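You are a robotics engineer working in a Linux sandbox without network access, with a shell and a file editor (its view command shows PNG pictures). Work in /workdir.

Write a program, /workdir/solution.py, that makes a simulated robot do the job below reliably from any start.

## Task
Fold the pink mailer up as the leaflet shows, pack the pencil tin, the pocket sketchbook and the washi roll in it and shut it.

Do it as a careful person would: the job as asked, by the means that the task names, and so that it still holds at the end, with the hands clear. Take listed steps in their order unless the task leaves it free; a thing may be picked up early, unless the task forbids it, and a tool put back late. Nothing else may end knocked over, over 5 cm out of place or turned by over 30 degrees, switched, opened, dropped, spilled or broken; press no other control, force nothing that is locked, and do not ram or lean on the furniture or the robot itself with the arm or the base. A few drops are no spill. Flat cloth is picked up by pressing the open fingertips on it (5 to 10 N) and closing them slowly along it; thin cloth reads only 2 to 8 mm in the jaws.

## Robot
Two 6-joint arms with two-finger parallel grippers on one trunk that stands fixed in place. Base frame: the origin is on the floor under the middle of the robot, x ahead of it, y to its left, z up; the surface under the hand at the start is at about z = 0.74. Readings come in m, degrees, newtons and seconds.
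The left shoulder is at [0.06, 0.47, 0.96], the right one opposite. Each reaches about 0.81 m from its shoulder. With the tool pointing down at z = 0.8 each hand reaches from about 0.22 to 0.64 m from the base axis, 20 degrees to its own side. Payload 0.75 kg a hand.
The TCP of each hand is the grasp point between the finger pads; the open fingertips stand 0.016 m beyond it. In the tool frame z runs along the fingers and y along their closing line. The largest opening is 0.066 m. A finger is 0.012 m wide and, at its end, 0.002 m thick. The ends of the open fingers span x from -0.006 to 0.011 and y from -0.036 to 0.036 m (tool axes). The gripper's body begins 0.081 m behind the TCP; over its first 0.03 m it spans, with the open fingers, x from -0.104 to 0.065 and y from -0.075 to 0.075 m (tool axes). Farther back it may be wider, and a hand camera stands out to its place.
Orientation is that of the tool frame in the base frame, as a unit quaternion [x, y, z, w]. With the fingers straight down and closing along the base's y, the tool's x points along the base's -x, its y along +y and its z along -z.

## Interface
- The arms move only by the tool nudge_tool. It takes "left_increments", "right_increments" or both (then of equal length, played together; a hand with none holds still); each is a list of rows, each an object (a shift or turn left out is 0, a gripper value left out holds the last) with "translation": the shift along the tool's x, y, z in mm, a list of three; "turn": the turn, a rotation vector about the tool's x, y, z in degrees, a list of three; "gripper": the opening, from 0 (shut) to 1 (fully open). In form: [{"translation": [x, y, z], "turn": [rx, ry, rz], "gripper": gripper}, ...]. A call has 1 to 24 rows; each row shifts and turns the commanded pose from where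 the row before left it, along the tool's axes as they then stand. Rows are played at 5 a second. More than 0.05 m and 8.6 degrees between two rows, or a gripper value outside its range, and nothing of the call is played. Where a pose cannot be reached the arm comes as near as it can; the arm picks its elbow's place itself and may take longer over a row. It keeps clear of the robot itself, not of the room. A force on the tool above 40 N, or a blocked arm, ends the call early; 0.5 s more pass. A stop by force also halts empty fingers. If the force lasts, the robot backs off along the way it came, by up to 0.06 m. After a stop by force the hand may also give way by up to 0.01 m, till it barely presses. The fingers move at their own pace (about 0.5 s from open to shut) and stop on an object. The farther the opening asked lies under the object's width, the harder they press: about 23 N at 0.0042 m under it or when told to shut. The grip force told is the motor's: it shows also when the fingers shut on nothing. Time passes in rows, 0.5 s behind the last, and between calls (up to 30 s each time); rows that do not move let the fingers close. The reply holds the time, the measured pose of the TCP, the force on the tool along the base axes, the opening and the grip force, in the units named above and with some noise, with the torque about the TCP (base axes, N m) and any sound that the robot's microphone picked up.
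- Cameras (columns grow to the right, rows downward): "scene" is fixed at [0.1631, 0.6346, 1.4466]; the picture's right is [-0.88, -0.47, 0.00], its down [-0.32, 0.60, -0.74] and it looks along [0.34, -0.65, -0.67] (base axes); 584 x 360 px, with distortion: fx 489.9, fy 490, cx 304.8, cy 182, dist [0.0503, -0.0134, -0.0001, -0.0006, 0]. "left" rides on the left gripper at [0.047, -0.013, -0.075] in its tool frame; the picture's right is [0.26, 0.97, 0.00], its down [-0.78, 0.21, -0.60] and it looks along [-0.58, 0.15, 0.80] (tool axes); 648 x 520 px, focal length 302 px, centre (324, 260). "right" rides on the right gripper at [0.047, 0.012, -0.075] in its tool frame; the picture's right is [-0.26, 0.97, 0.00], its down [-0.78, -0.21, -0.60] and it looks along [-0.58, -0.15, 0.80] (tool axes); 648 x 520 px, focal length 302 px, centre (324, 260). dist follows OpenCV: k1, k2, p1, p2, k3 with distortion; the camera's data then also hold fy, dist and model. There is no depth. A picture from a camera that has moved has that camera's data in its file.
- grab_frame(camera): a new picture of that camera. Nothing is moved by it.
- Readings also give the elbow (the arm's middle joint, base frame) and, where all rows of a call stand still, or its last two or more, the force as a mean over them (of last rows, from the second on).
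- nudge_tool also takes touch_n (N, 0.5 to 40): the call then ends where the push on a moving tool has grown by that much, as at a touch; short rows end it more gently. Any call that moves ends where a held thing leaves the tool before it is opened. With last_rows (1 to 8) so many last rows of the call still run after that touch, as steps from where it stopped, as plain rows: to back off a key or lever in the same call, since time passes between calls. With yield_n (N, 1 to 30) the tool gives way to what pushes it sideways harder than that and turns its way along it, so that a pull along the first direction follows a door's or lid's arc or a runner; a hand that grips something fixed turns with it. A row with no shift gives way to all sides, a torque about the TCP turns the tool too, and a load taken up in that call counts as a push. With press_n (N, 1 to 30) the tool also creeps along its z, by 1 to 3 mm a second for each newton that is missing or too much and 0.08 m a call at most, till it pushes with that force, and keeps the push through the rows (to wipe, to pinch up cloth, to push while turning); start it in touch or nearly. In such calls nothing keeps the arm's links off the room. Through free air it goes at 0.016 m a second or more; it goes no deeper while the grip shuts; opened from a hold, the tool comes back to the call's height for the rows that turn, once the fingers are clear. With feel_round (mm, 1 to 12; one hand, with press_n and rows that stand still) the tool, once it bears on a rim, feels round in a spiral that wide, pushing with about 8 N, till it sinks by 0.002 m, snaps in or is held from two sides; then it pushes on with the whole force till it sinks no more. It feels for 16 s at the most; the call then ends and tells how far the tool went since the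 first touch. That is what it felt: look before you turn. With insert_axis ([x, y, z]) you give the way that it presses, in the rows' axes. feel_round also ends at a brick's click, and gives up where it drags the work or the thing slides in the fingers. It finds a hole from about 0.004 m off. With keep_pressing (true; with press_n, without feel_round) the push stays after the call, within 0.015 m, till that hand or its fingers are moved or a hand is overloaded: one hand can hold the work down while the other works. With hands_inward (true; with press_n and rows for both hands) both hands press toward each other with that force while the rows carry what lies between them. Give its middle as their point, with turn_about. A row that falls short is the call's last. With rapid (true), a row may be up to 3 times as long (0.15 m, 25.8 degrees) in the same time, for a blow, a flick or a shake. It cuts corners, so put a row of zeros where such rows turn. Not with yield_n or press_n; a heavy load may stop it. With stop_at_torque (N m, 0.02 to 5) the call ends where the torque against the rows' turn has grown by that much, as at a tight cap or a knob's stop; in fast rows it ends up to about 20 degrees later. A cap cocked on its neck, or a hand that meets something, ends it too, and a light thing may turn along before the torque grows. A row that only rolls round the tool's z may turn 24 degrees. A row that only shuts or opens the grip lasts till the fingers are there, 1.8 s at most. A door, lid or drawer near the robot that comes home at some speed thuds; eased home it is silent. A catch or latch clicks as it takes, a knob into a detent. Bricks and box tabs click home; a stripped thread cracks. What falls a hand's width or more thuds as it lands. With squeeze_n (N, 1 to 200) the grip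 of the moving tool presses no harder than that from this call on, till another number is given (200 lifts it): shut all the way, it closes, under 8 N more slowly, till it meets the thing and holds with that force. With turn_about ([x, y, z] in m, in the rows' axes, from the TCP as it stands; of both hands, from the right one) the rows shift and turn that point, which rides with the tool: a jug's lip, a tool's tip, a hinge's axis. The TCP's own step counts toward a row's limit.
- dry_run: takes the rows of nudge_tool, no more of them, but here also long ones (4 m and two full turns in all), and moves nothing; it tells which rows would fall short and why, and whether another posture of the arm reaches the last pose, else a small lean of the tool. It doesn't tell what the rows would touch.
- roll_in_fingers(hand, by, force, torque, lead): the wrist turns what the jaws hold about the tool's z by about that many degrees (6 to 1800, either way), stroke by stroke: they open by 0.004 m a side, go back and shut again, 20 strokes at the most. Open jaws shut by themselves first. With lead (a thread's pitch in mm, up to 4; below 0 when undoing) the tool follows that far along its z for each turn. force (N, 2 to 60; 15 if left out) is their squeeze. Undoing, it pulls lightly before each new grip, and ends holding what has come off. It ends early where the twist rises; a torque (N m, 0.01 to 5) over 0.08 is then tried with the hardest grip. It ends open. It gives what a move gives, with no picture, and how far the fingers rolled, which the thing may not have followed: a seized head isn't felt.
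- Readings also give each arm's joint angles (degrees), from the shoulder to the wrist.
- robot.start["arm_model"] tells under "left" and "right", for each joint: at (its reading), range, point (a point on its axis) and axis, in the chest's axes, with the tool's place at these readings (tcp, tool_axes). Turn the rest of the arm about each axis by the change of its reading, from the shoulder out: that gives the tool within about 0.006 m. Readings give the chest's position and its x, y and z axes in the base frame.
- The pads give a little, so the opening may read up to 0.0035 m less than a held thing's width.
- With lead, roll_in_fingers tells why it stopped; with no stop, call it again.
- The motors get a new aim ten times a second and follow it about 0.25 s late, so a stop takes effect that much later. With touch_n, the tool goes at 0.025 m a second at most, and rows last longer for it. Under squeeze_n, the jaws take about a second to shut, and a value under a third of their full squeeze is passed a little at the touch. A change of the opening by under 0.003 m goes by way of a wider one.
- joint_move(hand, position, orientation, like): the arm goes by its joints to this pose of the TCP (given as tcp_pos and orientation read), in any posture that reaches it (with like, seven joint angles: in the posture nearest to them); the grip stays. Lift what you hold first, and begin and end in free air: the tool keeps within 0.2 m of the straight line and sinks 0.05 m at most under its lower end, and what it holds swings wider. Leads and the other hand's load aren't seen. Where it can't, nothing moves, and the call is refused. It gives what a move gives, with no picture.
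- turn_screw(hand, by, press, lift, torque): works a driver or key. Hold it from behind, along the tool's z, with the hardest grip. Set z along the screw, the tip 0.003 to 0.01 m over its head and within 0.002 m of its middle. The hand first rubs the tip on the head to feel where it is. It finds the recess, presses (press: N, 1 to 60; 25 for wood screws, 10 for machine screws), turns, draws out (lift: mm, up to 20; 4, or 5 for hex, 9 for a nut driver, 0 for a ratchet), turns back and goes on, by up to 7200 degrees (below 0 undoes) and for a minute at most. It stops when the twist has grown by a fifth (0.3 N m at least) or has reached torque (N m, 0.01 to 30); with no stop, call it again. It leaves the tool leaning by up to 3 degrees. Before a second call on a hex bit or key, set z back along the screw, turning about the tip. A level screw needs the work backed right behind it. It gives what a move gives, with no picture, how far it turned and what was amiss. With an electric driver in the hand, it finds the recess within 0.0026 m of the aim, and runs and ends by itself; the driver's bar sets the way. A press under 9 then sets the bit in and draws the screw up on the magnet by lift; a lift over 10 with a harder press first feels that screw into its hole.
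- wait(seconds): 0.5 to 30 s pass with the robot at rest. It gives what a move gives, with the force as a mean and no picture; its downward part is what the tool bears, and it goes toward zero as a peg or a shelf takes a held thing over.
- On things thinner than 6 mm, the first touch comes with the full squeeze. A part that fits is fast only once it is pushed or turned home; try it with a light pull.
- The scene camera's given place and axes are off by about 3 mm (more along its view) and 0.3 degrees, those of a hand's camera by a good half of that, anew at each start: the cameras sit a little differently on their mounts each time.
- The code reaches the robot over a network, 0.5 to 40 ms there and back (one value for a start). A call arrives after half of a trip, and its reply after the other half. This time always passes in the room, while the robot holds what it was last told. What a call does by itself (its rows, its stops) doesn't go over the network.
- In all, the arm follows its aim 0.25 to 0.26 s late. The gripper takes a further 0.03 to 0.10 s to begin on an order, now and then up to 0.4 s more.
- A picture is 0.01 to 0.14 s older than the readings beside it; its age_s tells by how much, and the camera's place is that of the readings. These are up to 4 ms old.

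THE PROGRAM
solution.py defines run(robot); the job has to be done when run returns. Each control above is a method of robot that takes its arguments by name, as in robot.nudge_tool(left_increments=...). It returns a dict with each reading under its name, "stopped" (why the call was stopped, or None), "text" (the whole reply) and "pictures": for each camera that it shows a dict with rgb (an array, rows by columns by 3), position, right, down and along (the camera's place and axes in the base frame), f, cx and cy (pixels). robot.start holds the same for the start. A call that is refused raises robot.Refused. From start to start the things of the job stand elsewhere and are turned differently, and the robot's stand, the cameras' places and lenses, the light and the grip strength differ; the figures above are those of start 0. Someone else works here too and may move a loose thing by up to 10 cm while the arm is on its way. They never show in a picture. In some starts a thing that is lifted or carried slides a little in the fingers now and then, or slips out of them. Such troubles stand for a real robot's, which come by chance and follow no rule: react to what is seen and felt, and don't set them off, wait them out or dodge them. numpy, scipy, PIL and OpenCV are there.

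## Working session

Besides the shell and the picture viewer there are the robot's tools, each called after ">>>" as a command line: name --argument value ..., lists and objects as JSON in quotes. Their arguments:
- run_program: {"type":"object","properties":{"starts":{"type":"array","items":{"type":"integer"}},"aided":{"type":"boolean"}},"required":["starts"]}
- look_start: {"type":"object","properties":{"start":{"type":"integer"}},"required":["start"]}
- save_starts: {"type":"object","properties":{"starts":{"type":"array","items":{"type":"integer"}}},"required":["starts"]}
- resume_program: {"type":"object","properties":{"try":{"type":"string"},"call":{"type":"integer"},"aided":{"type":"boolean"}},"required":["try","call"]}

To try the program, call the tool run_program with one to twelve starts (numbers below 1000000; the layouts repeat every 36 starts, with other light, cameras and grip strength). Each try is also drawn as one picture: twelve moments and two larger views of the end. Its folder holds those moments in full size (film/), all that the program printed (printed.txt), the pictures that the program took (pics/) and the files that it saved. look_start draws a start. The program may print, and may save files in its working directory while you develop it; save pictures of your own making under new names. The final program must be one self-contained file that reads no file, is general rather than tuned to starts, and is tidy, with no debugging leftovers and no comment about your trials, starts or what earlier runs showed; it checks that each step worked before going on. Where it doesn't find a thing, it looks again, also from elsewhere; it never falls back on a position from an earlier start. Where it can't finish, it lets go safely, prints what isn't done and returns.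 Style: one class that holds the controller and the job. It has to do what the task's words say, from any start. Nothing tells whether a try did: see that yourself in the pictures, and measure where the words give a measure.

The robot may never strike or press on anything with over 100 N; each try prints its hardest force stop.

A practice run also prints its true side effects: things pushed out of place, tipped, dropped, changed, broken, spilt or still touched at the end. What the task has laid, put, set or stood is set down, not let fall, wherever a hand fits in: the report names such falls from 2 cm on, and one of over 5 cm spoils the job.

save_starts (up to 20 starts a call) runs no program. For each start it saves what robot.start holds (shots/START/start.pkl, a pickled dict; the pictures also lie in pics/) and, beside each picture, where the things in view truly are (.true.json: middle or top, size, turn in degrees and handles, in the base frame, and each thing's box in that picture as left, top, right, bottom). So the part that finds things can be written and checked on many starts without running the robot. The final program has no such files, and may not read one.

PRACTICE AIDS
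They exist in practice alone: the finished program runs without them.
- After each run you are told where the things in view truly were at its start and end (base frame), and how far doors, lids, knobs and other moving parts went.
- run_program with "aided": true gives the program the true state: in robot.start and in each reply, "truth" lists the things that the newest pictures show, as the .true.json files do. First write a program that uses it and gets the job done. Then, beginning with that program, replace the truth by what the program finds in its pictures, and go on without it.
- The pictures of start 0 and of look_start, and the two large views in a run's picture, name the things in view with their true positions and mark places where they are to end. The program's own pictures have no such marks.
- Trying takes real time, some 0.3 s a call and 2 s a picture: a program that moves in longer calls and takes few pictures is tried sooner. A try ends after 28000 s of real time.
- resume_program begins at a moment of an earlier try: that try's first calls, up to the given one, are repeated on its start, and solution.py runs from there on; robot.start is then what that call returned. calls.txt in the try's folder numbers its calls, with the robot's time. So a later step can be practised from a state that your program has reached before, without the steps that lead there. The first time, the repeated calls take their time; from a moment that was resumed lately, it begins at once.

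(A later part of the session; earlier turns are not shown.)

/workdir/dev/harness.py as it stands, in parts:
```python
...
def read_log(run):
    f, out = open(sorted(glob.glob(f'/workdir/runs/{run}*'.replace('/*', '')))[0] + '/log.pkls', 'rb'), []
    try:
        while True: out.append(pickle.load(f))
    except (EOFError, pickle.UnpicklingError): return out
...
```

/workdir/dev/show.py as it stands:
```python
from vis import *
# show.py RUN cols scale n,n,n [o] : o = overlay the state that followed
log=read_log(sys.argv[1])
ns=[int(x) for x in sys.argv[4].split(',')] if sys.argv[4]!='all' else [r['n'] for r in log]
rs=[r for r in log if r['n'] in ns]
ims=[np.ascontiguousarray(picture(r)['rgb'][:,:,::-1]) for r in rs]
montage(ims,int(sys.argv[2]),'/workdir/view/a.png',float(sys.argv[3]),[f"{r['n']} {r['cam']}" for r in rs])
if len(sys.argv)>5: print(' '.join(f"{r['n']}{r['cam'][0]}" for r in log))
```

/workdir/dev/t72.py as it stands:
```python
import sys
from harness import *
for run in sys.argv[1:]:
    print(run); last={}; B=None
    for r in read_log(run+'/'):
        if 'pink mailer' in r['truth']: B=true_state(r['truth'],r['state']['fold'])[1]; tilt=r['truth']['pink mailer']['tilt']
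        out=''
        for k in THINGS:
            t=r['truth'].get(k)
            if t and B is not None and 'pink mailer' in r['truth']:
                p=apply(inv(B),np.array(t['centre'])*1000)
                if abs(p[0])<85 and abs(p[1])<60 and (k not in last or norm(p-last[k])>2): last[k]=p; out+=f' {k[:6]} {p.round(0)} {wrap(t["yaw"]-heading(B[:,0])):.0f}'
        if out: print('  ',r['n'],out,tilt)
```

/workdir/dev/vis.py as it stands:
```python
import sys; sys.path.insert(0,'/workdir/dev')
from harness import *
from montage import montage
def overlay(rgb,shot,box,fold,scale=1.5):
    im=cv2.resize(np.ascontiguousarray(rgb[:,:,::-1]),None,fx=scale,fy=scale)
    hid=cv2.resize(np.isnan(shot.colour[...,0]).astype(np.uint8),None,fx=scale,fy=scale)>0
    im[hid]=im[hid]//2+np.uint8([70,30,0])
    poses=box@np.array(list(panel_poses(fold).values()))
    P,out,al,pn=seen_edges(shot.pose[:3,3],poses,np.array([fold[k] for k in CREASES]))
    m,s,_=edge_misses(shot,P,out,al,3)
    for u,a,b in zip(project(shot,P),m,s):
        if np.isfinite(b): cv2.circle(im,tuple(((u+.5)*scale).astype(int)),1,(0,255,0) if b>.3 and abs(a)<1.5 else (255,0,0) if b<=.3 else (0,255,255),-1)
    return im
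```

```bash
cd /workdir; cat f; ./f 122_start11 | awk '$1>=285' | cut -c1-170 | head -90
```

```text
#!/bin/bash
# f run : short log
/workdir/o $1 | grep -v "MARK\|place \[\|carried\|slide " | sed 's/ err .* TILT/ TILT/; s/ err .*//; s/LOOK [0-9/]* //' | cut -c1-140
288 braced 116 0.0 [3.8 1.1 -2.8] FW=93 BW=58 LFE=88 LBE=87
294 (321,-122,-92) d(0,-12,-2) FW=72 LIW=22(!19) RFE=78
300 braced 116 0.0 [0.5 2.6 1.1] BW=93 FW=73
306 (328,-125,-89) d(3,6,3) BW=72 LIW=23(!19)
312 braced 116 22.7 [4.2 -0.5 0.2] FW=93 BW=83
317 (329,-125,-89) d(0,1,-0) FW=93 BW=84 RFE=86 RWT=-2(!1) RIW=22(!18)
319 lid [1.9 2.8 4.8]
324 (329,-125,-89) d(-0,0,0) FW=92 BW=84 L=-50 RWT=-2(!1) RIW=23(!18)
325 evened -8.0 [3.7 4.5 0.3]
329 (329,-125,-89) d(-0,0,-0) FW=92 BW=83 RWT=-2(!1) RIW=24(!18)
330 evened -9.1 [4.2 9.4 0.3]
334 (329,-125,-89) d(-0,-0,0) FW=92 BW=83 RWT=-2(!1) RIW=24(!18)
339 rolled 33.2 [-0.6 4. 1.2] LIW=90 LOW=90 LWT=66 LFE=90 LBE=90 FW=91 BW=81
342 released 9.0 [0.1 -0.1 -1.9] LIW=115 LOW=90 LWT=64 LFE=90 LBE=90 FW=91 BW=80
342 seat 4.0 [-80. 8. 32.] [0. 64.3 -76.6] [-76. 36. 68.5] [-51.2 -13.7 -84.8] [-85.9 8.2 50.5]
348 seated gap 12.5 12.9 1.7 LIW=118 LOW=90 LWT=55 LFE=90 LBE=90 FW=80 BW=80
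350 seated gap 8 9.2 4.8 LIW=120 LOW=90 LWT=59 LFE=90 LBE=90 FW=80 BW=80
359 seated 0 21 27.5 [-1.5 -1.3 0.2] LIW=116 LOW=90 LWT=64 LFE=90 LBE=90 BW=80 FW=80
361 seated gap 12.5 12.3 1.0 LIW=110 LWT=65 LOW=90 LFE=90 LBE=90 BW=80 FW=80
363 seated gap 0 8.5 13.9 LIW=114 LWT=66 LOW=90 LFE=90 LBE=90 BW=80 FW=80
365 seated gap 12.5 12.9 0.2 LWT=67 LIW=108 LOW=90 LFE=90 LBE=90 BW=80 FW=80
368 seated gap 0 8.3 11.9 LWT=61 LIW=118 LOW=90 LFE=90 LBE=90 BW=80 FW=80
370 seated gap 12.5 13.0 1.3 LWT=58 LIW=114 LOW=90 LFE=90 LBE=90 BW=80 FW=80
371 STOP row 3 (left hand): the held thing left the tool; the commanded pose is now
373 seated gap 8 9.1 5.6 LWT=59 LIW=120 LOW=90 LFE=90 LBE=90 BW=79 FW=79
380 seated 2 25 34.1 [-1.3 0.7 1.8] LWT=63 LIW=117 LOW=90 LFE=90 LBE=90 BW=80 FW=80
382 seated gap 12.5 13.1 0.5 LWT=64 LIW=112 LOW=90 LFE=90 LBE=90 BW=80 FW=80
384 seated gap 0 8.0 23.1 LWT=65 LIW=115 LOW=90 LFE=90 LBE=90 BW=80 FW=80
386 seated gap 12.5 12.3 0.6 LWT=66 LIW=110 LOW=90 LFE=90 LBE=90 BW=80 FW=80
389 seated gap 0 8.6 11.2 LIW=117 LWT=62 LOW=90 LFE=90 LBE=90 BW=80 FW=80
391 seated gap 12.5 12.7 0.9 LIW=114 LWT=59 LOW=90 LFE=90 LBE=90 BW=80 FW=80
393 seated gap 8 8.4 20.2 LIW=119 LWT=61 LOW=90 LFE=90 LBE=90 BW=80 FW=80
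401 seated -1 28 34.0 [-0.6 -0.5 -1.8] LWT=63 LIW=117 LOW=90 LFE=90 LBE=90 BW=80 FW=80
403 seated gap 12.5 12.4 0.7 LWT=66 LIW=109 LOW=90 LFE=90 LBE=90 BW=80 FW=80
405 seated gap 0 8.2 23.1 LWT=66 LIW=113 LOW=90 LFE=90 LBE=90 BW=80 FW=80
407 seated gap 12.5 12.5 0.0 LWT=69 LIW=108 LOW=90 LFE=90 LBE=90 BW=81 FW=81
410 seated gap 0 8.6 16.6 LWT=64 LIW=116 LOW=90 LFE=90 LBE=90 BW=80 FW=80
412 seated gap 12.5 12.6 1.0 LWT=61 LIW=112 LOW=90 LFE=90 LBE=90 BW=80 FW=80
414 seated gap 8 8.8 7.7 LWT=62 LIW=118 LOW=90 LFE=90 LBE=90 BW=80 FW=80
421 seated 3.5 25 32.6 [-0.8 1.1 0.9] LWT=66 LIW=114 LOW=90 LFE=90 LBE=90 BW=80 FW=80
423 seated gap 12.5 13.0 0.6 LWT=68 LIW=108 LOW=90 LFE=90 LBE=90 BW=81 FW=81
425 seated gap 0 8.2 22.3 LWT=69 LIW=111 LOW=90 LFE=90 LBE=90 BW=81 FW=81
427 seated gap 12.5 12.7 0.2 LWT=70 LIW=105 LOW=90 LFE=90 LBE=90 BW=81 FW=81
430 seated gap 0 8.6 10.5 LWT=67 LIW=113 LOW=90 LFE=90 LBE=90 BW=81 FW=81
432 seated gap 12.5 13.1 0.8 LWT=63 LIW=110 LOW=90 LFE=89 LBE=89 BW=81 FW=81
434 seated gap 8 8.7 20.2 LWT=64 LIW=116 LOW=90 LFE=90 LBE=90 BW=81 FW=81
442 seated 1 28 35.8 [-0.5 -1.9 -0.5] LWT=66 LIW=113 LOW=90 LFE=90 LBE=90 BW=81 FW=81
444 seated gap 12.5 12.4 1.0 LWT=70 LIW=107 LOW=90 LFE=90 LBE=90 BW=81 FW=81
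446 seated gap 0 8.4 23.4 LWT=70 LIW=110 LOW=90 LFE=90 LBE=90 BW=81 FW=81
448 seated gap 12.5 12.4 0.1 LWT=70 LIW=108 LOW=90 LFE=90 LBE=90 BW=81 FW=81
451 seated gap 0 8.4 11.2 LWT=66 LIW=114 LOW=90 LFE=90 LBE=90 BW=81 FW=81
453 seated gap 12.5 11.0 1.7 LIW=116 LWT=60 LOW=90 LFE=90 LBE=90 BW=80 FW=80
455 seated gap 8 8.4 20.0 LIW=118 LWT=61 LOW=90 LFE=90 LBE=90 BW=80 FW=80
458 seated -2.5 6 1.6 [3.1 -4.1 -9. ] LIW=118 LWT=61 LOW=90 LFE=90 LBE=90 BW=80 FW=80
461 seated gap 0 8.4 20.0 LIW=118 LWT=61 LOW=90 LFE=90 LBE=90 BW=80 FW=80
463 seated gap 12.5 12.8 1.8 LWT=59 LIW=114 LOW=90 LFE=90 LBE=90 BW=80 FW=80
464 STOP row 3 (left hand): the held thing left the tool; the commanded pose is now
466 seated gap 8 9.1 3.9 LIW=119 LWT=59 LOW=90 LFE=90 LBE=90 BW=79 FW=79
474 seated 0 28 35.8 [-0.5 0.7 -0.8] LIW=116 LWT=63 LOW=90 LFE=90 LBE=90 BW=80 FW=80
476 seated gap 12.5 12.4 0.7 LIW=112 LWT=64 LOW=90 LFE=90 LBE=90 BW=80 FW=80
478 seated gap 0 8.3 23.4 LIW=115 LWT=65 LOW=90 LFE=90 LBE=90 BW=80 FW=80
480 seated gap 12.5 12.5 0.4 LIW=110 LOW=90 LWT=66 LFE=90 LBE=90 BW=80 FW=80
483 seated gap 0 8.6 11.3 LIW=116 LOW=90 LWT=64 LFE=90 LBE=90 BW=80 FW=80
485 seated gap 12.5 12.7 1.2 LIW=113 LOW=90 LWT=61 LFE=90 LBE=90 BW=80 FW=80
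487 seated gap 8 8.2 19.9 LIW=118 LOW=90 LWT=62 LFE=90 LBE=90 BW=80 FW=80
495 seated 5 25 36.7 [-2.8 1.2 3.4] LIW=115 LOW=90 LWT=64 LFE=90 LBE=90 BW=80 FW=80
497 seated gap 12.5 12.4 0.2 LIW=109 LOW=90 LWT=67 LFE=90 LBE=90 BW=80 FW=80
499 seated gap 0 8.4 23.0 LIW=112 LOW=90 LWT=68 LFE=90 LBE=90 BW=81 FW=81
501 seated gap 12.5 12.4 0.4 LIW=108 LOW=90 LWT=70 LFE=90 LBE=90 BW=81 FW=81
504 seated gap 0 8.8 11.4 LIW=115 LOW=90 LWT=65 LFE=90 LBE=90 FW=80 BW=80
506 seated gap 12.5 12.7 1.6 LIW=114 LOW=90 LWT=60 LFE=90 LBE=90 FW=80 BW=80
508 seated gap 8 8.1 20.3 LIW=119 LOW=90 LWT=61 LFE=90 LBE=90 FW=80 BW=80
518 (297,-107,-79) d(-19,-31,11) FW=79(!73) BW=91(!62) L=-29(!-44) LFE=93(!84) LBE=90(!86) LOW=58(!50) LWT=50(!39) LIW=62(!70) RFE=84(!76) R
518 (247,-61,-165) d(-65,-81,-76) FW=74 BW=68(!62) L=-40(!-44) LFE=91(!84) LBE=95(!86) LOW=61(!50) LWT=21(!39) LIW=41(!70) RFE=84(!76) TILT 
523 (242,-34,-170) d(8,-34,-2) FW=86(!73) BW=91 L=-59(!-44) LFE=89(!84) LBE=77 LOW=40(!50) LWT=46(!39) LIW=63(!70) RFE=85(!76) RBE=86(!89) R
523 (263,-18,-178) d(-16,-45,-9) FW=104(!73) BW=76 L=-44 LFE=89(!84) LBE=97 LOW=86(!50) LWT=26(!39) LIW=72 RFE=80(!76) RBE=85(!89) RIW=24(!1
528 (247,-17,173) d(6,-13,-11) FW=105(!73) BW=93 L=-70 TF=13 LFE=77(!84) LBE=84 LLW=-19 LOW=44(!50) LWT=61(!39) LIW=34(!70) RFE=78 RBE=81(!8
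528 (238,-40,164) d(17,10,-21) FW=86(!73) BW=90 L=-19 TF=24 LFE=80(!84) LBE=77(!86) LLW=-22 LOW=72(!50) LWT=61(!39) LIW=54(!70) RFE=86(!76) 
533 (261,-25,168) d(-5,-16,3) FW=101(!73) L=-57 TF=-7 LFE=93(!84) LBE=116(!86) LLW=-11 LOW=96(!50) LWT=-0(!39) LIW=57(!70) RFE=62(!76) RBE=7
533 (262,-20,178) d(-5,-21,13) FW=104(!73) BW=80 L=-39 TF=-45 LFE=89(!84) LBE=106(!86) LLW=-23 LOW=91(!50) LWT=39 LIW=35(!70) RFE=66(!76) RB
533 AGAIN the mailer is not seen as it should be
538 (241,-38,176) d(9,12,-2) FW=87(!73) BW=71 L=-47 LFE=87(!84) LBE=94(!86) LOW=43(!50) LWT=32(!39) LIW=59(!70) RFE=86(!76) RBE=85(!89) RIW=
538 (245,-43,171) d(5,16,-7) FW=87(!73) BW=78 LFE=90(!84) LBE=94(!86) LOW=48 LIW=67(!70) RFE=85(!76) RBE=85(!89) RIW=24(!17) TILT 39
543 (241,-41,171) d(11,-3,1) FW=91(!73) BW=76 L=-54 LFE=86 LBE=92(!86) LOW=41(!50) LWT=34(!39) LIW=62(!70) RFE=85(!76) RBE=84(!89) RIW=24(!1
543 (235,-31,178) d(18,-12,7) FW=95(!73) BW=78 L=-60 LFE=84 LOW=41(!50) LWT=28(!39) LIW=59(!70) RFE=86(!76) RBE=86(!89) RIW=24(!17) TILT 39
548 (240,-28,-176) d(-5,-10,4) FW=98(!73) BW=62 LFE=83 LBE=89(!86) LLW=-4 LOW=41(!50) LWT=27(!39) LIW=57(!70) RFE=86(!76) RBE=68(!89) RLW=7 
548 (240,-28,-176) d(-5,-10,4) FW=98(!73) BW=62 LFE=83 LBE=89(!86) LLW=-4 LOW=41(!50) LWT=27(!39) LIW=57(!70) RFE=86(!76) RBE=68(!89) RLW=7 
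553 (236,-44,175) d(6,12,-10) FW=75 BW=65 L=-46 TF=5 LFE=50(!84) LBE=43(!86) LLW=29 LOW=35(!50) LWT=23(!39) RFE=47(!76) RBE=68(!89) RLW=7 RI
553 (240,-47,174) d(2,16,-12) FW=72 BW=68 TF=8 LFE=83 LBE=56(!86) LLW=33 LOW=39(!50) LWT=35(!39) LIW=57(!70) RFE=43(!76) RBE=59(!89) RLW=6 R
553 AGAIN the mailer is not seen as it should be
```

```bash
cd /workdir; for n in 2 6 8 9 10 11 12 16 17 18 28; do echo "== $n"; grep -a "rolled\|released\|evened\|braced\|click" runs/122_start$n/out.txt | cut -c1-120 | awk '/ROW=/{exit} {print}' | head -12; done
```

```text
== 2
366 braced 116 0.0 [ 2.5  1.1 -1.9] FW=93 BW=58 LFE=90 LIW=28 LBE=85
377 braced 116 0.1 [-1.5  0.8  2.7] BW=93 FW=73 LBE=88
388 braced 116 22.5 [0.9 0.7 0.6] BW=88 FW=84 LFE=90
402 evened 3.8 [-0.2 -1.3 -0.4]
407 evened 4.1 [-0.7 -3.6 -0.3]
419 rolled 33.1 [-2.1  1.1  0.7] LOW=89 LIW=72 LWT=86 LBE=89 LFE=89 BW=89 FW=86
422 released 8.6 [ 1.7 -0.2  2.9] LIW=110 LOW=90 LWT=70 LBE=90 LFE=90 BW=89 FW=86
530 NOTE heard: click
== 6
260 braced 116 0.0 [ 2.5 -0.7 -3.2] FW=93 BW=57 LFE=88 LBE=86
273 braced 116 0.0 [-2.1 -3.9 -0.8] BW=93 FW=72
286 braced 116 23.2 [-0.9  0.7  0.8] BW=89 FW=81
292 evened 8.2 [-2.6 -3.4  0.3]
297 evened 8.0 [-5.  -7.3 -0. ]
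312 braced 116 23.0 [-0.4  1.8  1.4] BW=90 FW=77
318 evened 12.5 [-2.7 -4.6  0.9]
323 evened 11.5 [-6.3 -7.9  0.5]
338 braced 116 22.9 [-0.7  1.4  1.2] BW=88 FW=79
352 evened 8.8 [-3.3 -3.   0.6]
357 evened 7.9 [-5.6 -7.2  0.1]
368 rolled 32.9 [-2.   2.5  0.8] LIW=80 LOW=90 LBE=90 LWT=77 LFE=90 BW=89 FW=82
== 8
327 braced 116 0.0 [1.  1.3 0.8] FW=93 BW=59 LFE=92 LIW=26
338 braced 116 0.1 [ 0.6  0.9 -1.2] BW=93 FW=71
350 braced 116 22.6 [-1.1  1.3  0.2] BW=86 FW=84 LFE=92
371 rolled 32.7 [-2.1  4.1  1.6] LIW=63 LOW=89 LWT=93 LBE=89 LFE=89 BW=87 FW=86
374 released 8.6 [0.6 3.5 3.4] LIW=109 LOW=90 LWT=71 LBE=90 LFE=90 BW=87 FW=86
398 NOTE heard: click
== 9
306 braced 116 0.0 [ 2.7  1.9 -2.1] FW=93 BW=58 LFE=89 LIW=19 LBE=85
316 braced 116 0.0 [ 0.3  1.8 -2.5] BW=93 FW=72 LBE=88
326 braced 116 22.8 [-0.2  0.8 -0.1] FW=86 BW=84
345 rolled 32.8 [-2.4  3.2  1.4] LIW=62 LOW=89 LWT=93 LBE=90 LFE=89 BW=84 FW=87
348 released 8.6 [-0.5  2.9  2. ] LIW=109 LOW=90 LWT=71 LBE=90 LFE=90 BW=84 FW=87
370 NOTE heard: click
== 10
284 braced 116 0.0 [3.5 1.  0.5] FW=93 BW=60 LFE=90 LIW=18
294 braced 116 0.0 [-0.8  2.6 -0. ] BW=93 FW=72
306 braced 116 21.6 [-1.7  0.6  0.4] FW=92 BW=90
325 rolled 32.7 [-2.5  3.   0.7] LIW=90 LOW=90 LWT=68 LBE=90 LFE=90 BW=90 FW=91
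328 released 8.7 [0.4 1.4 1.2] LIW=113 LOW=90 LWT=67 LBE=90 LFE=90 BW=91 FW=91
346 NOTE heard: click
== 11
288 braced 116 0.0 [ 3.8  1.1 -2.8] FW=93 BW=58 LFE=88 LBE=87
300 braced 116 0.0 [0.5 2.6 1.1] BW=93 FW=73
312 braced 116 22.7 [ 4.2 -0.5  0.2] FW=93 BW=83
325 evened -8.0 [3.7 4.5 0.3]
330 evened -9.1 [4.2 9.4 0.3]
339 rolled 33.2 [-0.6  4.   1.2] LIW=90 LOW=90 LWT=66 LFE=90 LBE=90 FW=91 BW=81
342 released 9.0 [ 0.1 -0.1 -1.9] LIW=115 LOW=90 LWT=64 LFE=90 LBE=90 FW=91 BW=80
== 12
309 braced 116 0.0 [ 0.8  1.4 -2. ] FW=93 BW=60 LFE=89 LBE=88
322 braced 116 0.0 [0.6 1.1 0.2] BW=93 FW=72
334 braced 116 23.2 [-0.8  0.3 -0. ] FW=86 BW=81
340 evened -5.5 [ 1.2  3.3 -0.2]
345 evened -4.9 [ 3.   5.9 -0. ]
362 braced 116 23.1 [ 0.9  0.8 -0.5] FW=86 BW=85
382 rolled 33.1 [-1.   3.9  1.1] LIW=56 LOW=89 LWT=98 LBE=89 LFE=89 BW=86 FW=88
387 released 8.5 [0.8 1.4 0.7] LIW=110 LOW=90 LWT=70 LBE=90 LFE=90 BW=85 FW=85
410 NOTE heard: click
== 16
314 braced 116 0.0 [ 3.9 -0.  -4.2] FW=93 BW=59 LFE=89 LIW=24
326 braced 116 0.0 [ 2.  -0.8 -2.6] BW=93 FW=72
336 braced 116 22.6 [-0.5  0.3 -0.2] BW=85 FW=82 LFE=89
356 rolled 32.8 [-0.3  3.8 -0.6] LIW=67 LOW=89 LWT=90 LBE=89 LFE=90 BW=86 FW=83
359 released 8.3 [2.1 2.6 1.7] LIW=110 LOW=90 LWT=70 LBE=90 LFE=90 BW=86 FW=83
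383 NOTE heard: click
== 17
326 braced 116 0.0 [ 1.   2.2 -2.4] FW=93 BW=56 LFE=89 LIW=19
338 braced 116 0.0 [ 1.6  2.7 -2.5] BW=93 FW=71 LBE=88 LFE=89
348 braced 116 22.8 [-1.4  1.1 -0.1] BW=84 FW=84 LFE=89
368 rolled 32.8 [0.8 2.7 3.4] LIW=55 LOW=89 LWT=96 LBE=89 LFE=89 BW=85 FW=85
371 released 8.6 [1.1 2.6 4.7] LIW=109 LOW=90 LWT=71 LBE=90 LFE=90 BW=86 FW=85
393 NOTE heard: click
== 18
327 braced 116 0.0 [ 1.8  1.2 -2.1] FW=93 BW=55 LFE=91 LIW=25
337 braced 116 0.0 [ 0.9  2.2 -1. ] BW=93 FW=72
347 braced 116 23.4 [-0.1  1.2  1.1] BW=84 FW=83 LFE=91 LBE=87
364 rolled 33.0 [-2.2  2.1  1. ] LIW=63 LOW=89 LWT=93 LBE=89 LFE=89 BW=84 FW=84
367 released 8.1 [-0.6  1.7  2.2] LIW=110 LOW=90 LWT=70 LBE=90 LFE=90 BW=84 FW=84
406 NOTE heard: click
== 28
322 braced 116 0.0 [ 3.4  1.7 -3.8] FW=93 BW=57 LIW=18 LFE=88
334 braced 116 0.0 [-1.2  1.9  1.1] BW=93 FW=73
347 braced 116 22.9 [-2.3 -0.1  1. ] FW=83 BW=80
353 evened -3.5 [-1.3  1.9  0.9]
358 evened -3.4 [1.7 3.7 1.1]
375 braced 116 22.4 [0.3 0.1 0.5] FW=85 BW=81
390 evened -4.8 [3.  2.9 0.2]
395 evened -5.0 [4.3 5.4 0.3]
406 rolled 33.4 [-1.6  1.8  3.1] LIW=74 LOW=89 LWT=80 LBE=89 LFE=89 BW=82 FW=86
409 released 8.6 [0.5 2.5 3.9] LIW=111 LOW=90 LWT=69 LBE=90 LFE=90 BW=81 FW=86
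507 NOTE heard: click
```

```bash
cd /workdir; for n in 8 9 10 12 16 17 18 2 28 6; do echo "== $n"; grep -a "rolled\|released\|seated\|click" runs/122_start$n/out.txt | awk '/ROW=/{exit} {print}' | sed 's/ L[OFB][WE]=[0-9]*//g' | awk '{l[NR]=$0} END{for(i=1;i<=NR;i++) if (NR<14 || l[i]!~/gap/ || i>NR-4) print l[i]}' | cut -c1-100; done
```

```text
== 8
371 rolled 32.7 [-2.1  4.1  1.6] LIW=63 LWT=93 BW=87 FW=86
374 released 8.6 [0.6 3.5 3.4] LIW=109 LWT=71 BW=87 FW=86
380 seated gap 12.5 12.8 1.4 LIW=103 LWT=72 FW=82 BW=82
382 seated gap 8 8.7 15.0 LIW=111 LWT=69 FW=81 BW=81
393 seated 0 28 28.9 [ 0.4 -0.1 -0.4] LIW=108 LWT=72 BW=81 FW=81
395 seated gap 12.5 12.5 0.0 LIW=102 LWT=77 BW=82 FW=82
397 seated gap 0 8.5 29.9 LIW=102 LWT=78 BW=82 FW=82
398 NOTE heard: click
399 seated gap 12.5 12.6 0.0 LWT=83 LIW=96 BW=82 FW=82
== 9
345 rolled 32.8 [-2.4  3.2  1.4] LIW=62 LWT=93 BW=84 FW=87
348 released 8.6 [-0.5  2.9  2. ] LIW=109 LWT=71 BW=84 FW=87
354 seated gap 12.5 12.6 0.9 LIW=107 LWT=68 BW=80 FW=81
356 seated gap 8 9.0 6.6 LIW=111 LWT=69 BW=81 FW=81
365 seated 0 25 29.9 [-0.6 -2.9 -1. ] LIW=108 LWT=72 BW=81 FW=81
367 seated gap 12.5 13.1 0.1 LIW=103 LWT=77 BW=82 FW=82
369 seated gap 0 8.4 32.9 LIW=103 LWT=77 BW=82 FW=82
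370 NOTE heard: click
371 seated gap 12.5 12.3 0.1 LIW=97 LWT=82 BW=82 FW=82
== 10
325 rolled 32.7 [-2.5  3.   0.7] LIW=90 LWT=68 BW=90 FW=91
328 released 8.7 [0.4 1.4 1.2] LIW=113 LWT=67 BW=91 FW=91
334 seated gap 12.5 12.8 1.0 LWT=57 LIW=115 FW=86 BW=85
336 seated gap 8 8.3 11.2 LWT=60 LIW=120 FW=85 BW=84
345 seated 0 25 27.1 [ 0.4 -1.4 -0.4] LWT=76 LIW=104 BW=82 FW=85
346 NOTE heard: click
347 seated gap 12.5 12.7 0.1 LWT=81 LIW=98 BW=82 FW=82
== 12
382 rolled 33.1 [-1.   3.9  1.1] LIW=56 LWT=98 BW=86 FW=88
387 released 8.5 [0.8 1.4 0.7] LIW=110 LWT=70 BW=85 FW=85
393 seated gap 12.5 13.2 0.5 LIW=106 LWT=69 FW=81 BW=81
395 seated gap 8 8.4 18.4 LIW=111 LWT=69 FW=81 BW=81
405 seated 0 25 27.5 [-2.7 -0.2 -0. ] LIW=110 LWT=70 BW=81 FW=81
407 seated gap 12.5 12.6 0.2 LIW=103 LWT=76 BW=81 FW=81
409 seated gap 0 8.5 29.6 LIW=104 LWT=77 BW=82 FW=82
410 NOTE heard: click
411 seated gap 12.5 12.5 0.0 LIW=98 LWT=81 BW=82 FW=82
== 16
356 rolled 32.8 [-0.3  3.8 -0.6] LIW=67 LWT=90 BW=86 FW=83
359 released 8.3 [2.1 2.6 1.7] LIW=110 LWT=70 BW=86 FW=83
365 seated gap 12.5 12.2 1.8 LIW=104 LWT=71 FW=81 BW=81
367 seated gap 8 8.7 10.7 LIW=110 LWT=70 FW=81 BW=81
378 seated 0 28 27.7 [ 1.6 -0.4 -4.4] LIW=108 LWT=72 BW=81 FW=81
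380 seated gap 12.5 12.5 0.1 LIW=102 LWT=77 BW=82 FW=82
382 seated gap 0 8.5 33.1 LIW=102 LWT=78 BW=82 FW=82
383 NOTE heard: click
384 seated gap 12.5 12.3 0.0 LWT=86 LIW=94 BW=82 FW=82
== 17
368 rolled 32.8 [0.8 2.7 3.4] LIW=55 LWT=96 BW=85 FW=85
371 released 8.6 [1.1 2.6 4.7] LIW=109 LWT=71 BW=86 FW=85
377 seated gap 12.5 12.8 1.1 LIW=103 LWT=72 FW=82 BW=82
379 seated gap 8 8.8 11.5 LIW=111 LWT=69 FW=81 BW=81
388 seated 0 25 27.0 [-0.9 -0.9 -1.2] LIW=108 LWT=72 BW=81 FW=81
390 seated gap 12.5 12.7 0.0 LWT=77 LIW=102 BW=82 FW=82
392 seated gap 0 8.4 33.5 LWT=78 LIW=103 BW=82 FW=82
393 NOTE heard: click
394 seated gap 12.5 12.3 0.1 LWT=82 LIW=97 BW=82 FW=82
== 18
364 rolled 33.0 [-2.2  2.1  1. ] LIW=63 LWT=93 BW=84 FW=84
367 released 8.1 [-0.6  1.7  2.2] LIW=110 LWT=70 BW=84 FW=84
385 seated 0 25 32.0 [-1.2 -1.7  0.7] LIW=110 LWT=70 BW=81 FW=81
398 seated gap 8 8.7 19.6 LIW=105 LWT=76 BW=82 FW=82
405 seated 2 25 32.3 [-1.6 -0.8  1. ] LIW=101 LWT=80 BW=82 FW=82
406 NOTE heard: click
407 seated gap 12.5 12.8 0.1 LIW=95 LWT=84 BW=82 FW=82
== 2
419 rolled 33.1 [-2.1  1.1  0.7] LIW=72 LWT=86 BW=89 FW=86
422 released 8.6 [ 1.7 -0.2  2.9] LIW=110 LWT=70 BW=89 FW=86
438 seated 0 25 28.8 [-0.3 -4.2 -0.8] LIW=114 LWT=66 BW=80 FW=80
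459 seated 2 28 33.8 [-0.9 -2.   0.8] LIW=113 LWT=67 BW=81 FW=81
481 seated -1 31 34.6 [-0.9 -2.8 -1.4] LIW=111 LWT=69 BW=81 FW=81
503 seated 3.5 31 33.6 [-1.1 -2.5  1. ] LWT=68 LIW=112 BW=81 FW=81
525 seated 1 31 32.4 [ 1.  -2.5 -1.3] LWT=70 LIW=110 BW=81 FW=81
527 seated gap 12.5 12.7 0.1 LWT=76 LIW=103 BW=81 FW=81
529 seated gap 0 8.3 20.9 LWT=77 LIW=104 BW=82 FW=82
530 NOTE heard: click
531 seated gap 12.5 12.5 0.1 LWT=80 LIW=99 BW=82 FW=82
== 28
406 rolled 33.4 [-1.6  1.8  3.1] LIW=74 LWT=80 BW=82 FW=86
409 released 8.6 [0.5 2.5 3.9] LIW=111 LWT=69 BW=81 FW=86
428 seated 0 25 29.7 [-0.3 -0.5 -0.5] LIW=117 LWT=62 BW=80 FW=80
450 seated 2 28 32.3 [ 0.1 -1.1 -1. ] LIW=114 LWT=66 BW=80 FW=80
466 seated -1 6 2.8 [  4.2  -3.5 -12.3] LIW=113 LWT=67 BW=81 FW=81
482 seated 3.5 25 33.8 [-1.4 -0.6  0.1] LIW=112 LWT=68 BW=80 FW=80
495 seated gap 8 8.5 11.0 LIW=114 LWT=66 BW=81 FW=80
506 seated 1 31 32.3 [ 2.  -0.3 -4.5] LIW=101 LWT=79 BW=82 FW=82
507 NOTE heard: click
508 seated gap 12.5 13.1 0.0 LIW=96 LWT=84 BW=82 FW=82
== 6
368 rolled 32.9 [-2.   2.5  0.8] LIW=80 LWT=77 BW=89 FW=82
371 released 8.3 [1.5 1.5 0.8] LIW=112 LWT=68 BW=90 FW=82
388 seated 0 25 2.7 [  8.6 -17.1 -29. ] LIW=116 LWT=63 BW=80 FW=80
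403 seated 2 28 33.0 [ 0.2  0.1 -0.4] LIW=113 LWT=66 BW=80 FW=80
425 seated -1 31 1.7 [ 13.2 -11.4 -33.9] LIW=113 LWT=67 BW=80 FW=80
440 seated 3.5 25 31.7 [-1.2  0.5  2.7] LIW=116 LWT=64 BW=80 FW=80
462 seated 1 28 33.8 [ 0.4 -1.   0.3] LIW=112 LWT=68 BW=81 FW=81
649 rolled 32.0 [-2.8  3.6  0.2] LIW=100 LWT=59 BW=91 FW=82
652 released 8.4 [ 2.5  1.4 -0.8] LIW=115 LWT=65 BW=91 FW=82
668 seated 0 25 28.3 [ 0.1 -1.2 -0.1] LIW=115 LWT=64 BW=80 FW=80
690 seated 2 25 32.0 [-0.8 -0.1  2.7] LIW=115 LWT=64 FW=80 BW=80
711 seated -1 25 31.4 [ 0.9 -1.3 -0.1] LIW=112 LWT=68 BW=81 FW=81
735 seated 3.5 34 31.1 [-3.2 -6.9 -1.6] LIW=116 LWT=63 FW=80 BW=80
757 seated 1 28 32.8 [-0.3  0.1  0.8] LIW=114 LWT=65 FW=80 BW=80
770 seated gap 8 8.8 6.2 LIW=115 LWT=65 FW=80 BW=80
780 seated -2.5 34 31.7 [ 3.9 -2.6 -6.4] LIW=103 LWT=78 BW=81 FW=81
781 NOTE heard: click
782 seated gap 12.5 12.0 0.0 LIW=101 LWT=78 BW=82 FW=82
```

```bash
cd /workdir; for n in 2 6 8 9 10 12 16 17 18 28; do echo "== $n"; grep -a "rolled\|released\|seated\|click" runs/122_start$n/out.txt | grep -a "ROW=" | sed 's/ R[OFB][WE]=[0-9]*//g' | grep -v gap | cut -c1-100; done; sed -n '/^def blank/,/^PANELS/p' src/a_geom.py | head -60
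```

```text
== 2
583 rolled 32.9 [0.2 2.2 1. ] RIW=69 RWT=85 BW=82 FW=82
586 released 8.6 [-0.6  2.4  3. ] RIW=110 RWT=70 BW=82
601 seated 0 11 13.9 [-1.8 -1.  -3.8] RIW=100 RWT=81 BW=82 FW=82
== 6
832 rolled 33.1 [3.1 2.9 0.4] RIW=71 RWT=84 BW=82
835 released 8.6 [1.9 2.9 1.6] RIW=111 RWT=70 BW=82
852 seated 0 21 25.5 [-1.1 -0.3 -1.6] RIW=100 RWT=80 BW=82 FW=82
== 8
449 rolled 32.7 [1.8 3.7 0.8] RIW=65 RWT=90 BW=83 FW=83
452 released 8.9 [0.8 2.8 2.8] RIW=110 RWT=70 BW=83 FW=83
469 seated 0 21 23.5 [ 1.4 -2.4 -1.6] RIW=100 RWT=80 BW=83 FW=83
== 9
424 rolled 33.2 [ 1.2  0.4 -0.1] RIW=64 RWT=90 BW=83
427 released 8.3 [-0.2  0.7  1.2] RIW=110 RWT=70 BW=83
442 seated 0 11 16.0 [ 0.9 -1.1  0.6] RIW=98 RWT=82 BW=83 FW=83
== 10
397 rolled 33.0 [-0.3  1.9 -0.4] RIW=67 RWT=88 BW=83 FW=83
401 released 8.7 [-1.1  0.9  1.2] RIW=110 RWT=70 BW=83 FW=83
416 seated 0 11 15.0 [ 0.8 -2.6 -1.1] RIW=100 RWT=80 BW=83 FW=82
== 12
467 rolled 32.3 [-0.7  0.3 -0.5] RIW=63 RWT=89 BW=83
470 released 8.6 [ 0.5 -0.6 -0.1] RIW=109 RWT=71 BW=83
488 seated 0 25 26.9 [-1.3  0.1 -2.2] RIW=100 RWT=80 BW=83 FW=83
== 16
434 rolled 33.1 [1.8 1.7 0.3] RIW=66 RWT=89 BW=83
437 released 8.8 [-0.2  1.8  1.3] RIW=111 RWT=69 BW=83
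453 seated 0 16 18.3 [-2.4 -0.9 -4.2] RIW=100 RWT=80 BW=83 FW=82
== 17
443 rolled 32.7 [1.  2.9 2.3] RIW=66 RWT=90 BW=83
446 released 8.7 [-2.6  1.9  4.9] RIW=110 RWT=70 BW=83
460 seated 0 6 2.6 [ -6.   -1.7 -11.9] RIW=110 RWT=70 BW=83 FW=83
472 seated 2 11 16.0 [ 0.2  0.  -2.6] RWT=82 RIW=99 BW=83 FW=83
== 18
461 rolled 33.1 [ 1.8  2.1 -0.6] RIW=65 RWT=91 BW=84 FW=84
464 released 8.7 [0.6 0.9 1.5] RIW=110 RWT=70 BW=84 FW=84
480 seated 0 16 19.9 [ 0.7 -1.2  1. ] RIW=100 RWT=81 BW=84 FW=83
== 28
559 rolled 33.1 [-0.8  2.2  1.2] RIW=64 RWT=88 BW=83
562 released 8.4 [-0.6  2.7  3.1] RIW=110 RWT=70 BW=83
578 seated 0 16 19.1 [-0.5 -2.9 -2.3] RIW=100 RWT=81 BW=83 FW=83
def blank():
    """The panels of the flat blank: parent, a point of the crease, the way out from it, and the outline."""
    def both(half):
        return half + [(-x, y) for x, y in half[::-1]]

    def placed(outline, sx, sy=1):
        return [(x * sx, y * sy) for x, y in outline]

    ear = [(80, 54.5), (123, 54.5), (127.1, 58), (127.1, 96.3), (102.7, 110.7), (80, 112.4)]
    wing = [(72, 116), (84, 119.3), (97.3, 126.6), (112.4, 140.7), (125.8, 159), (125.8, 188.3), (72, 207.7)]
    panels = {'base': (None, (0, 0), Y, both([(83.2, -51.5), (83.2, 51.5)])),
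              'front wall': ('base', (0, -51.5), -Y, both([(80, -51.5), (80, -114.3)])),
              'back wall': ('base', (0, 51.5), Y, both([(80, 51.5), (80, 114.6)])),
              'lid': ('back wall', (0, 114.6), Y, both([(72, 114.6), (72, 214.4)])),
              'tuck flap': ('lid', (0, 214.4), Y, both([(67.3, 214.4), (67.3, 252), (64.4, 261), (57.7, 267.3), (49, 270.5)]))}
    for side, s in SIDE.items():
        for name, parent, x, outline in (
                ('front ear', 'front wall', 80, placed(ear, s, -1)),
                ('back ear', 'back wall', 80, placed(ear, s)),
                ('lid wing', 'lid', 72, placed(wing, s)),
                ('outer wall', 'base', 83.2, placed([(83.2, -53), (146.4, -53), (146.4, 53), (83.2, 53)], s)),
                ('wall top', f'{side} outer wall', 146.4, placed([(146.4, -48.5), (153.1, -48.7), (153.1, 48.7), (146.4, 48.5)], s)),
                ('inner wall', f'{side} wall top', 153.1, placed([(153.1, -48.7), (214, -45.9), (214, 45.9), (153.1, 48.7)], s))):
            panels[f'{side} {name}'] = (parent, (x * s, 0), X * s, outline)
    return {name: Panel(parent, np.array([*hinge, CARD / 2]), out, np.array(outline, float))
            for name, (parent, hinge, out, outline) in panels.items()}


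PANELS = blank()
```

```bash
cd /workdir; ./f 122_start12 | awk '$1>=490 && $1<=790' | cut -c1-150; python dev/t72.py 122_start12 122_start9 122_start8 122_start6 2>&1 | tail -12
```

```text
497 (338,1,-91) d(-2,-2,-1) ROW=90 RWT=86(!80) RIW=94(!99)
500 pack pencil tin 6.0 [0. 0. -100.] [-15.6 0. -98.8]
503 again 3.1 [0.8 0.4 0. ]
508 gripped 33.1 [0.4 -1.3 -0.5]
517 put 33.1 [0.5 -2.1 -1.6]
525 pack pocket sketchbook 6.0 [-3.4 -17. -98.5] [10.7 17.4 -97.9]
527 again 2.7 [-0.1 -0.5 0. ]
533 STOP row 1 (left hand): the force on the tool passed its limit at 43 N (the rea
533 TROUBLE stopped in row 1 (left hand): the force 
540 (338,2,-91) d(-1,-0,-0) RWT=86(!80) RIW=94(!99)
543 pack pocket sketchbook 6.0 [-3.3 -17.1 -98.5] [10.7 17.4 -97.9]
546 again 2.3 [0.3 -0.4 0. ]
550 gripped 48.8 [0.3 -0.4 -1. ]
558 put 48.8 [0.8 -2.3 3. ]
566 pack washi roll 6.0 [0. 0. -100.] [10.9 0. -99.4]
568 again 2.0 [-0.6 -0.4 0. ]
571 gripped 42.5 [0.1 0.6 -1.5]
579 put 42.3 [-1.6 -1. -0.5]
589 (339,2,-91) d(-0,0,-0) RWT=86(!80) RIW=94(!99)
596 pinched 2.6 [1.4 1.3 0.7]
605 (298,-2,-90) d(2,3,-0) FW=83 RWT=86(!80) RIW=94(!99)
612 lid held 1.5 [0.4 0.5 -0.4] LLW=0 L=-49 BW=83 TF=0 RLW=20
618 pinched 2.4 [0.8 1.7 -0.7]
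621 bent 2.4 [1.2 0.5 -0.4] LLW=0 RLW=-4 TF=138 L=-48 BW=83
630 wing pressed 8.9 [4.7 6.8 -2.6] RLW=172 LLW=0 L=-48 TF=71 BW=83
637 wing pressed 9.2 [-5.8 6. -0.9] RLW=172 LLW=172 L=-49 TF=66 BW=83
646 (295,0,-92) d(-2,-3,-2) L=-52 TF=67 LLW=101 RLW=104 RWT=86(!80) RIW=94(!99)
653 pinched 2.4 [-1.1 -4.9 -0.1]
662 (348,1,-94) d(-1,-2,0) FW=83 RWT=86(!80) RIW=94(!99)
672 lowered [3.3 18. 5. ] LLW=105 RLW=103 L=62 TF=67
677 (347,2,-94) d(-1,-1,-1) BW=85 L=63 LLW=101(!107) RWT=86(!80)
685 on lid [-5.6 17.1 24.4] LLW=108 TF=84 L=68 RLW=103 FW=84
687 shut 60.9 [-4.6 11.2 22. ] LLW=112 TF=85 L=68 RLW=103 FW=85
688 STOP row 3 (right hand): the held thing left the tool; the commanded pose is no
698 (334,-15,-92) d(18,-11,2) BW=83 L=34 TF=74 LWT=85(!91) LIW=93(!88) RWT=86(!80) RIW=94(!99)
712 on lid [-0.2 0.5 5.5] TF=40 LLW=100 FW=85 L=86 RLW=103
714 shut 36.7 [1.2 0.2 2.9] LLW=100 TF=59 L=85 FW=91 RLW=103
724 (337,-16,-93) d(0,3,-0) FW=86(!91) L=47 TF=67 LWT=85(!92) LIW=93(!87) RWT=86(!79) RIW=94(!100)
734 STOP row 3 (right hand): the held thing left the tool; the commanded pose is no
738 on lid [3.1 3.7 0.9] TF=42 LLW=100 FW=91 L=87 RLW=103 BW=91
740 shut 49.8 [3.4 2.2 -0.3] LLW=100 TF=51 L=86 FW=91 RLW=103 BW=91
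750 (342,-16,-91) d(0,5,2) FW=85(!91) L=49 TF=67 LWT=85(!93) LIW=93(!86) RWT=86(!79) RIW=94(!100)
750 AGAIN shutting the lid: it did not hold
755 (341,-16,-91) d(-0,-0,-0) FW=78(!91) LWT=85(!93) LIW=93(!86) RWT=86(!79) RIW=94(!100)
768 on lid [1.3 3.8 2.6] TF=43 LLW=100 FW=91 L=88 RLW=103 BW=88
770 shut 50.8 [1.8 0.6 -0.2] LLW=100 TF=54 L=86 FW=91 RLW=103 BW=91
780 (343,-18,-91) d(2,1,-0) FW=86(!91) L=51 TF=68 LWT=85(!93) LIW=93(!86) RWT=86(!79) RIW=94(!100)
   575  pencil [-36.  -2.  13.] 93 washi  [ 25. -21.  13.] 77 2
   585  pocket [24. 24. 15.] 89 washi  [ 25. -23.  16.] 76 3
   594  washi  [ 23. -24.  14.] 75 1
   601  pencil [-37.  -3.  11.] 92 pocket [25. 23. 11.] 88 washi  [ 23. -25.  11.] 75 0
122_start6
   881  pencil [-37.   1.  11.] 90 0
   898  pocket [23. 26. 11.] 91 0
   917  washi  [ 24. -16.  19.] -12 0
   943  pencil [-37.   2.  14.] 89 pocket [24. 26. 13.] 91 washi  [ 25. -15.  23.] -12 4
   952  pocket [24. 26. 15.] 90 washi  [ 25. -16.  17.] -16 3
   962  pencil [-38.   1.  12.] 89 washi  [ 24. -17.  14.] -17 1
   969  pocket [24. 25. 11.] 89 washi  [ 24. -18.  11.] -17 0
```

```bash
cd /workdir; ./o 122_start33 | awk '$1>=30 && $1<=166' | grep -v MARK| sed 's/ err .*//' | cut -c1-130 | tail -22; grep -a survey runs/122_start{33,28,2,12}/out.txt;  ./f 122_start28 | awk '$1>=660 && $1<=678' | cut -c1-150; ./f 122_start2 | awk '$1>=270 && $1<=360' | cut -c1-150
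```

```text
54 LOOK 820/848 (417,-177,-94) d(-2,1,-0) RIW=18
54 place [345. -120.]
54 slide right 6 6 {'right inner wall': (42.0)} [-73.9 0. -67.4]
61 pinched 1.9 [2.1 -0.7 0.2]
69 LOOK 786/815 (348,-122,-91) d(2,3,-1) RIW=19
76 carried 18 60.2 [-0.6 0. -0.7]
83 LOOK 810/846 (350,-125,-90) d(2,2,1) LIW=12
90 carried 18 49.9 [4.3 -0.7 -1.1]
97 LOOK 777/816 (351,-121,-89) d(-3,1,1) RLW=13
107 pressed [0.4 -1.1 -0.4] [0.3 -2.6 -1.3]
115 LOOK 871/910 (348,-123,-91) d(2,-3,-2) BW=43 L=1 RLW=21
123 pressed [-0.8 6.7 11.5] [-0.2 0.6 -0.8]
131 LOOK 956/988 (348,-123,-91) d(0,0,0) BW=71 L=1 LBE=-3 RLW=22
131 place [343. -110.]
131 slide right 6 6 {'right inner wall': (42.0)} [-73.8 0. -67.4]
138 pinched 1.5 [0.6 -1.1 2.4]
146 LOOK 973/1002 (343,-107,-90) d(-3,-0,-0) RIW=21
153 carried 18 39.1 [0.1 7.5 -3.8]
161 LOOK 999/1018 (345,-104,-91) d(-3,3,-1) FW=15
161 TROUBLE no room for the hands
166 LOOK 988/1010 (345,-104,-91) d(0,0,-0) FW=15
166 TROUBLE no room for the hands
runs/122_start33/out.txt:40 survey 0.0 280.8 699.8 [529.8 129.5] -93.3
runs/122_start28/out.txt:41 survey 44.0 138.4 559.5 [276.7 313.2] 40.9
runs/122_start2/out.txt:45 survey 0.0 235.5 655.5 [445.7 168.8] -91.1
runs/122_start12/out.txt:41 survey 0.0 182.6 562.7 [411.6 208.8] -95.6
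662 put 42.6 [-0.9 -0.2 -1.4]
672 (338,2,-90) d(-1,1,-0) RWT=86(!80) RIW=94(!99)
672 TROUBLE the left lid wing is out of reach
677 (338,2,-90) d(-0,-0,0) L=-50 TF=1 LLW=-0 RLW=24 RWT=86(!80) RIW=94(!99)
677 TROUBLE the left lid wing is out of reach
272 pressed [1. -0.2 -2.5] [-1.1 0.3 -0. ]
280 (374,-120,-89) d(-1,-1,0) BW=58 RBE=90
290 pressed [1.7 -1.4 0.3] [-0.7 -1.2 -0.1]
298 (374,-119,-89) d(-1,0,0) LOW=9 LWT=0 LIW=26
305 pressed [0.9 -2.3 -0.5] [0. -0.2 0.2]
313 (374,-119,-89) d(-0,0,-0) LOW=19 LWT=1 LIW=24
321 pressed [2.3 -2.9 0.4] [-0.4 0.7 0.3]
329 (376,-117,-89) d(-2,2,-0) LOW=26 LWT=4(!0) LIW=23(!27)
329 AGAIN folding the left outer wall: it did not hold
334 (376,-117,-89) d(0,-0,-0) LWT=4(!0) LIW=22(!27)
341 pressed [0.8 -0.7 0.5] [-0.8 0.2 0.1]
349 (376,-117,-89) d(-0,0,-0) LOW=41 LWT=4 LIW=27
354 pinched 2.0 [-0.6 1.4 2.5]
```

```bash
cd /workdir/dev; python - <<'E'
from harness import *
L=read_log('122_start12')
print([(e['n'],e['cam']) for e in L if 660<=e['n']<=700])
E
python show.py 122_start12 3 0.8 660,661,662,672,675,676,677,685,687; for n in 9 17 28; do ../f 122_start$n | grep -a -B4 -A3 "not in the fingers" | cut -c1-100; done; ../f 122_start9 | tail -8;  ../f 122_start6 | tail -16
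```

```text
[(660, 'scene'), (661, 'left'), (662, 'right'), (672, 'scene'), (675, 'scene'), (676, 'left'), (677, 'right'), (685, 'scene'), (687, 'scene'), (696, 'scene'), (697, 'left'), (698, 'right')]
466 put 33.3 [0.6 -1. -0.4]
474 pack pocket sketchbook 6.0 [-2.4 -17.2 -98.5] [10.7 17.4 -97.9]
476 again 1.9 [-0.3 -0.2 0. ]
482 gripped 27.3 [18.6 7. 13.4]
482 TROUBLE the pocket sketchbook is not in the fingers
489 (337,-0,-90) d(0,-0,0) LWT=86(!89) LIW=94(!90) RWT=86(!82) RIW=94(!98)
492 pack pocket sketchbook 6.0 [2.5 17.2 -98.5] [10.7 17.4 -97.9]
495 again 3.1 [0.2 -0.1 0. ]
496 put 33.3 [-1.2 -0.3 -0.9]
504 pack pocket sketchbook 6.0 [-0.7 -17.3 -98.5] [10.7 17.4 -97.9]
506 again 2.2 [0.2 -0.5 0. ]
510 gripped 21.2 [14.4 6.5 11.5]
510 TROUBLE the pocket sketchbook is not in the fingers
517 (342,-22,-91) d(-1,-0,-0) LWT=85(!90) LIW=93(!90) RWT=86(!81) RIW=94(!98)
520 pack pocket sketchbook 0.2 [13. 16.6 -97.7] [10.7 17.4 -97.9]
523 again 3.1 [0.2 -0. 0. ]
603 put 33.4 [-0.3 -1.7 -0.3]
613 pack pocket sketchbook 6.0 [-14.3 -9.8 -98.5] [10.7 17.4 -97.9]
615 again 2.6 [0.4 0. 0. ]
620 gripped 28.4 [2.3 17.5 12.3]
620 TROUBLE the pocket sketchbook is not in the fingers
627 (337,1,-90) d(0,-0,-0) RWT=86(!80) RIW=94(!99)
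630 pack pocket sketchbook 6.0 [-14.7 -9.2 -98.5] [10.7 17.4 -97.9]
633 again 2.1 [0.3 0.3 0. ]
601 pinched 2.1 [0.1 -0.7 1. ]
610 (349,-0,-94) d(1,-1,-0) FW=83 LWT=85(!89) RWT=86(!82) RIW=94(!98)
620 lowered [-1.3 3.2 1.4] LLW=105 RLW=103 L=64 TF=71
625 (349,-1,-94) d(0,0,-0) L=18 LWT=85(!89)
632 on lid [2.9 2.2 -3.2] LLW=130 TF=88 FW=84 L=92 RLW=103
634 shut 34.1 [7. 0.7 -3.4] LLW=130 FW=89 TF=88 L=92 RLW=103
644 (349,-1,-94) d(0,0,0) L=88 TF=86(!94) LLW=105(!100) LWT=85(!90) LIW=93(!89) RLW=106(!103) RWT=86(!80) RIW=94(!99)
644 FINISHED
986 (344,-2,-90) d(1,-0,0) L=15 TF=68 LWT=86(!77) LIW=94(!102) RWT=86(!79) RIW=94(!100)
990 (344,-2,-90) d(0,-1,1) L=16 TF=70(!66) LWT=86(!77) LIW=94(!102) RWT=86(!79) RIW=94(!100)
997 on lid [3. 2.6 -3.3] LLW=130 TF=88 FW=82 L=92 RLW=103
999 shut 37.7 [6.8 1.6 -3.7] LLW=130 RLW=103 L=92 FW=89 TF=88
1008 (346,-3,-91) d(1,3,-0) L=84 TF=90(!93) LLW=101(!116) LWT=86(!77) LIW=94(!102) RLW=108(!103) RWT=86(!79) RIW=94(!100)
1018 on lid [2.3 1. -2.6] FW=89 TF=86 LLW=130 L=93 RLW=103 BW=89
1020 shut 42.5 [2.7 1.8 -4. ] L=92 TF=88 FW=89 LLW=130 RLW=103 BW=91
1030 (344,-3,-90) d(0,-2,0) L=88 TF=90 LLW=102(!116) LWT=86(!77) LIW=94(!102) RLW=108(!103) RWT=86(!79) RIW=94(!100)
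1030 (344,-3,-90) d(0,-2,0) L=88 TF=90 LLW=102(!116) LWT=86(!77) LIW=94(!102) RLW=108(!103) RWT=86(!79) RIW=94(!100)
1035 (345,-2,-90) d(-1,-2,-0) L=84 TF=93 LLW=102(!116) LWT=86(!77) LIW=94(!102) RLW=108(!103) RWT=86(!79) RIW=94(!100)
1035 (345,-2,-90) d(-1,-2,-0) L=84 TF=93 LLW=102(!116) LWT=86(!77) LIW=94(!102) RLW=108(!103) RWT=86(!79) RIW=94(!100)
1040 (344,-3,-90) d(1,2,-1) FW=93(!89) L=84 TF=75(!93) LLW=103(!116) LWT=86(!77) LIW=94(!102) RLW=108(!103) RWT=86(!79) RIW=94(!100)
1051 on lid [2.5 0.4 -3. ] FW=89 TF=86 LLW=130 L=93 RLW=103 BW=90
1053 shut 42.2 [3.1 3.2 -4.1] L=92 LLW=130 TF=88 FW=89 RLW=103 BW=91
1063 (344,-2,-90) d(-1,0,0) L=89 TF=28(!90) LLW=103(!121) LWT=86(!95) LIW=94(!85) RLW=108(!103) RWT=86(!78) RIW=94(!101)
1063 FINISHED
```

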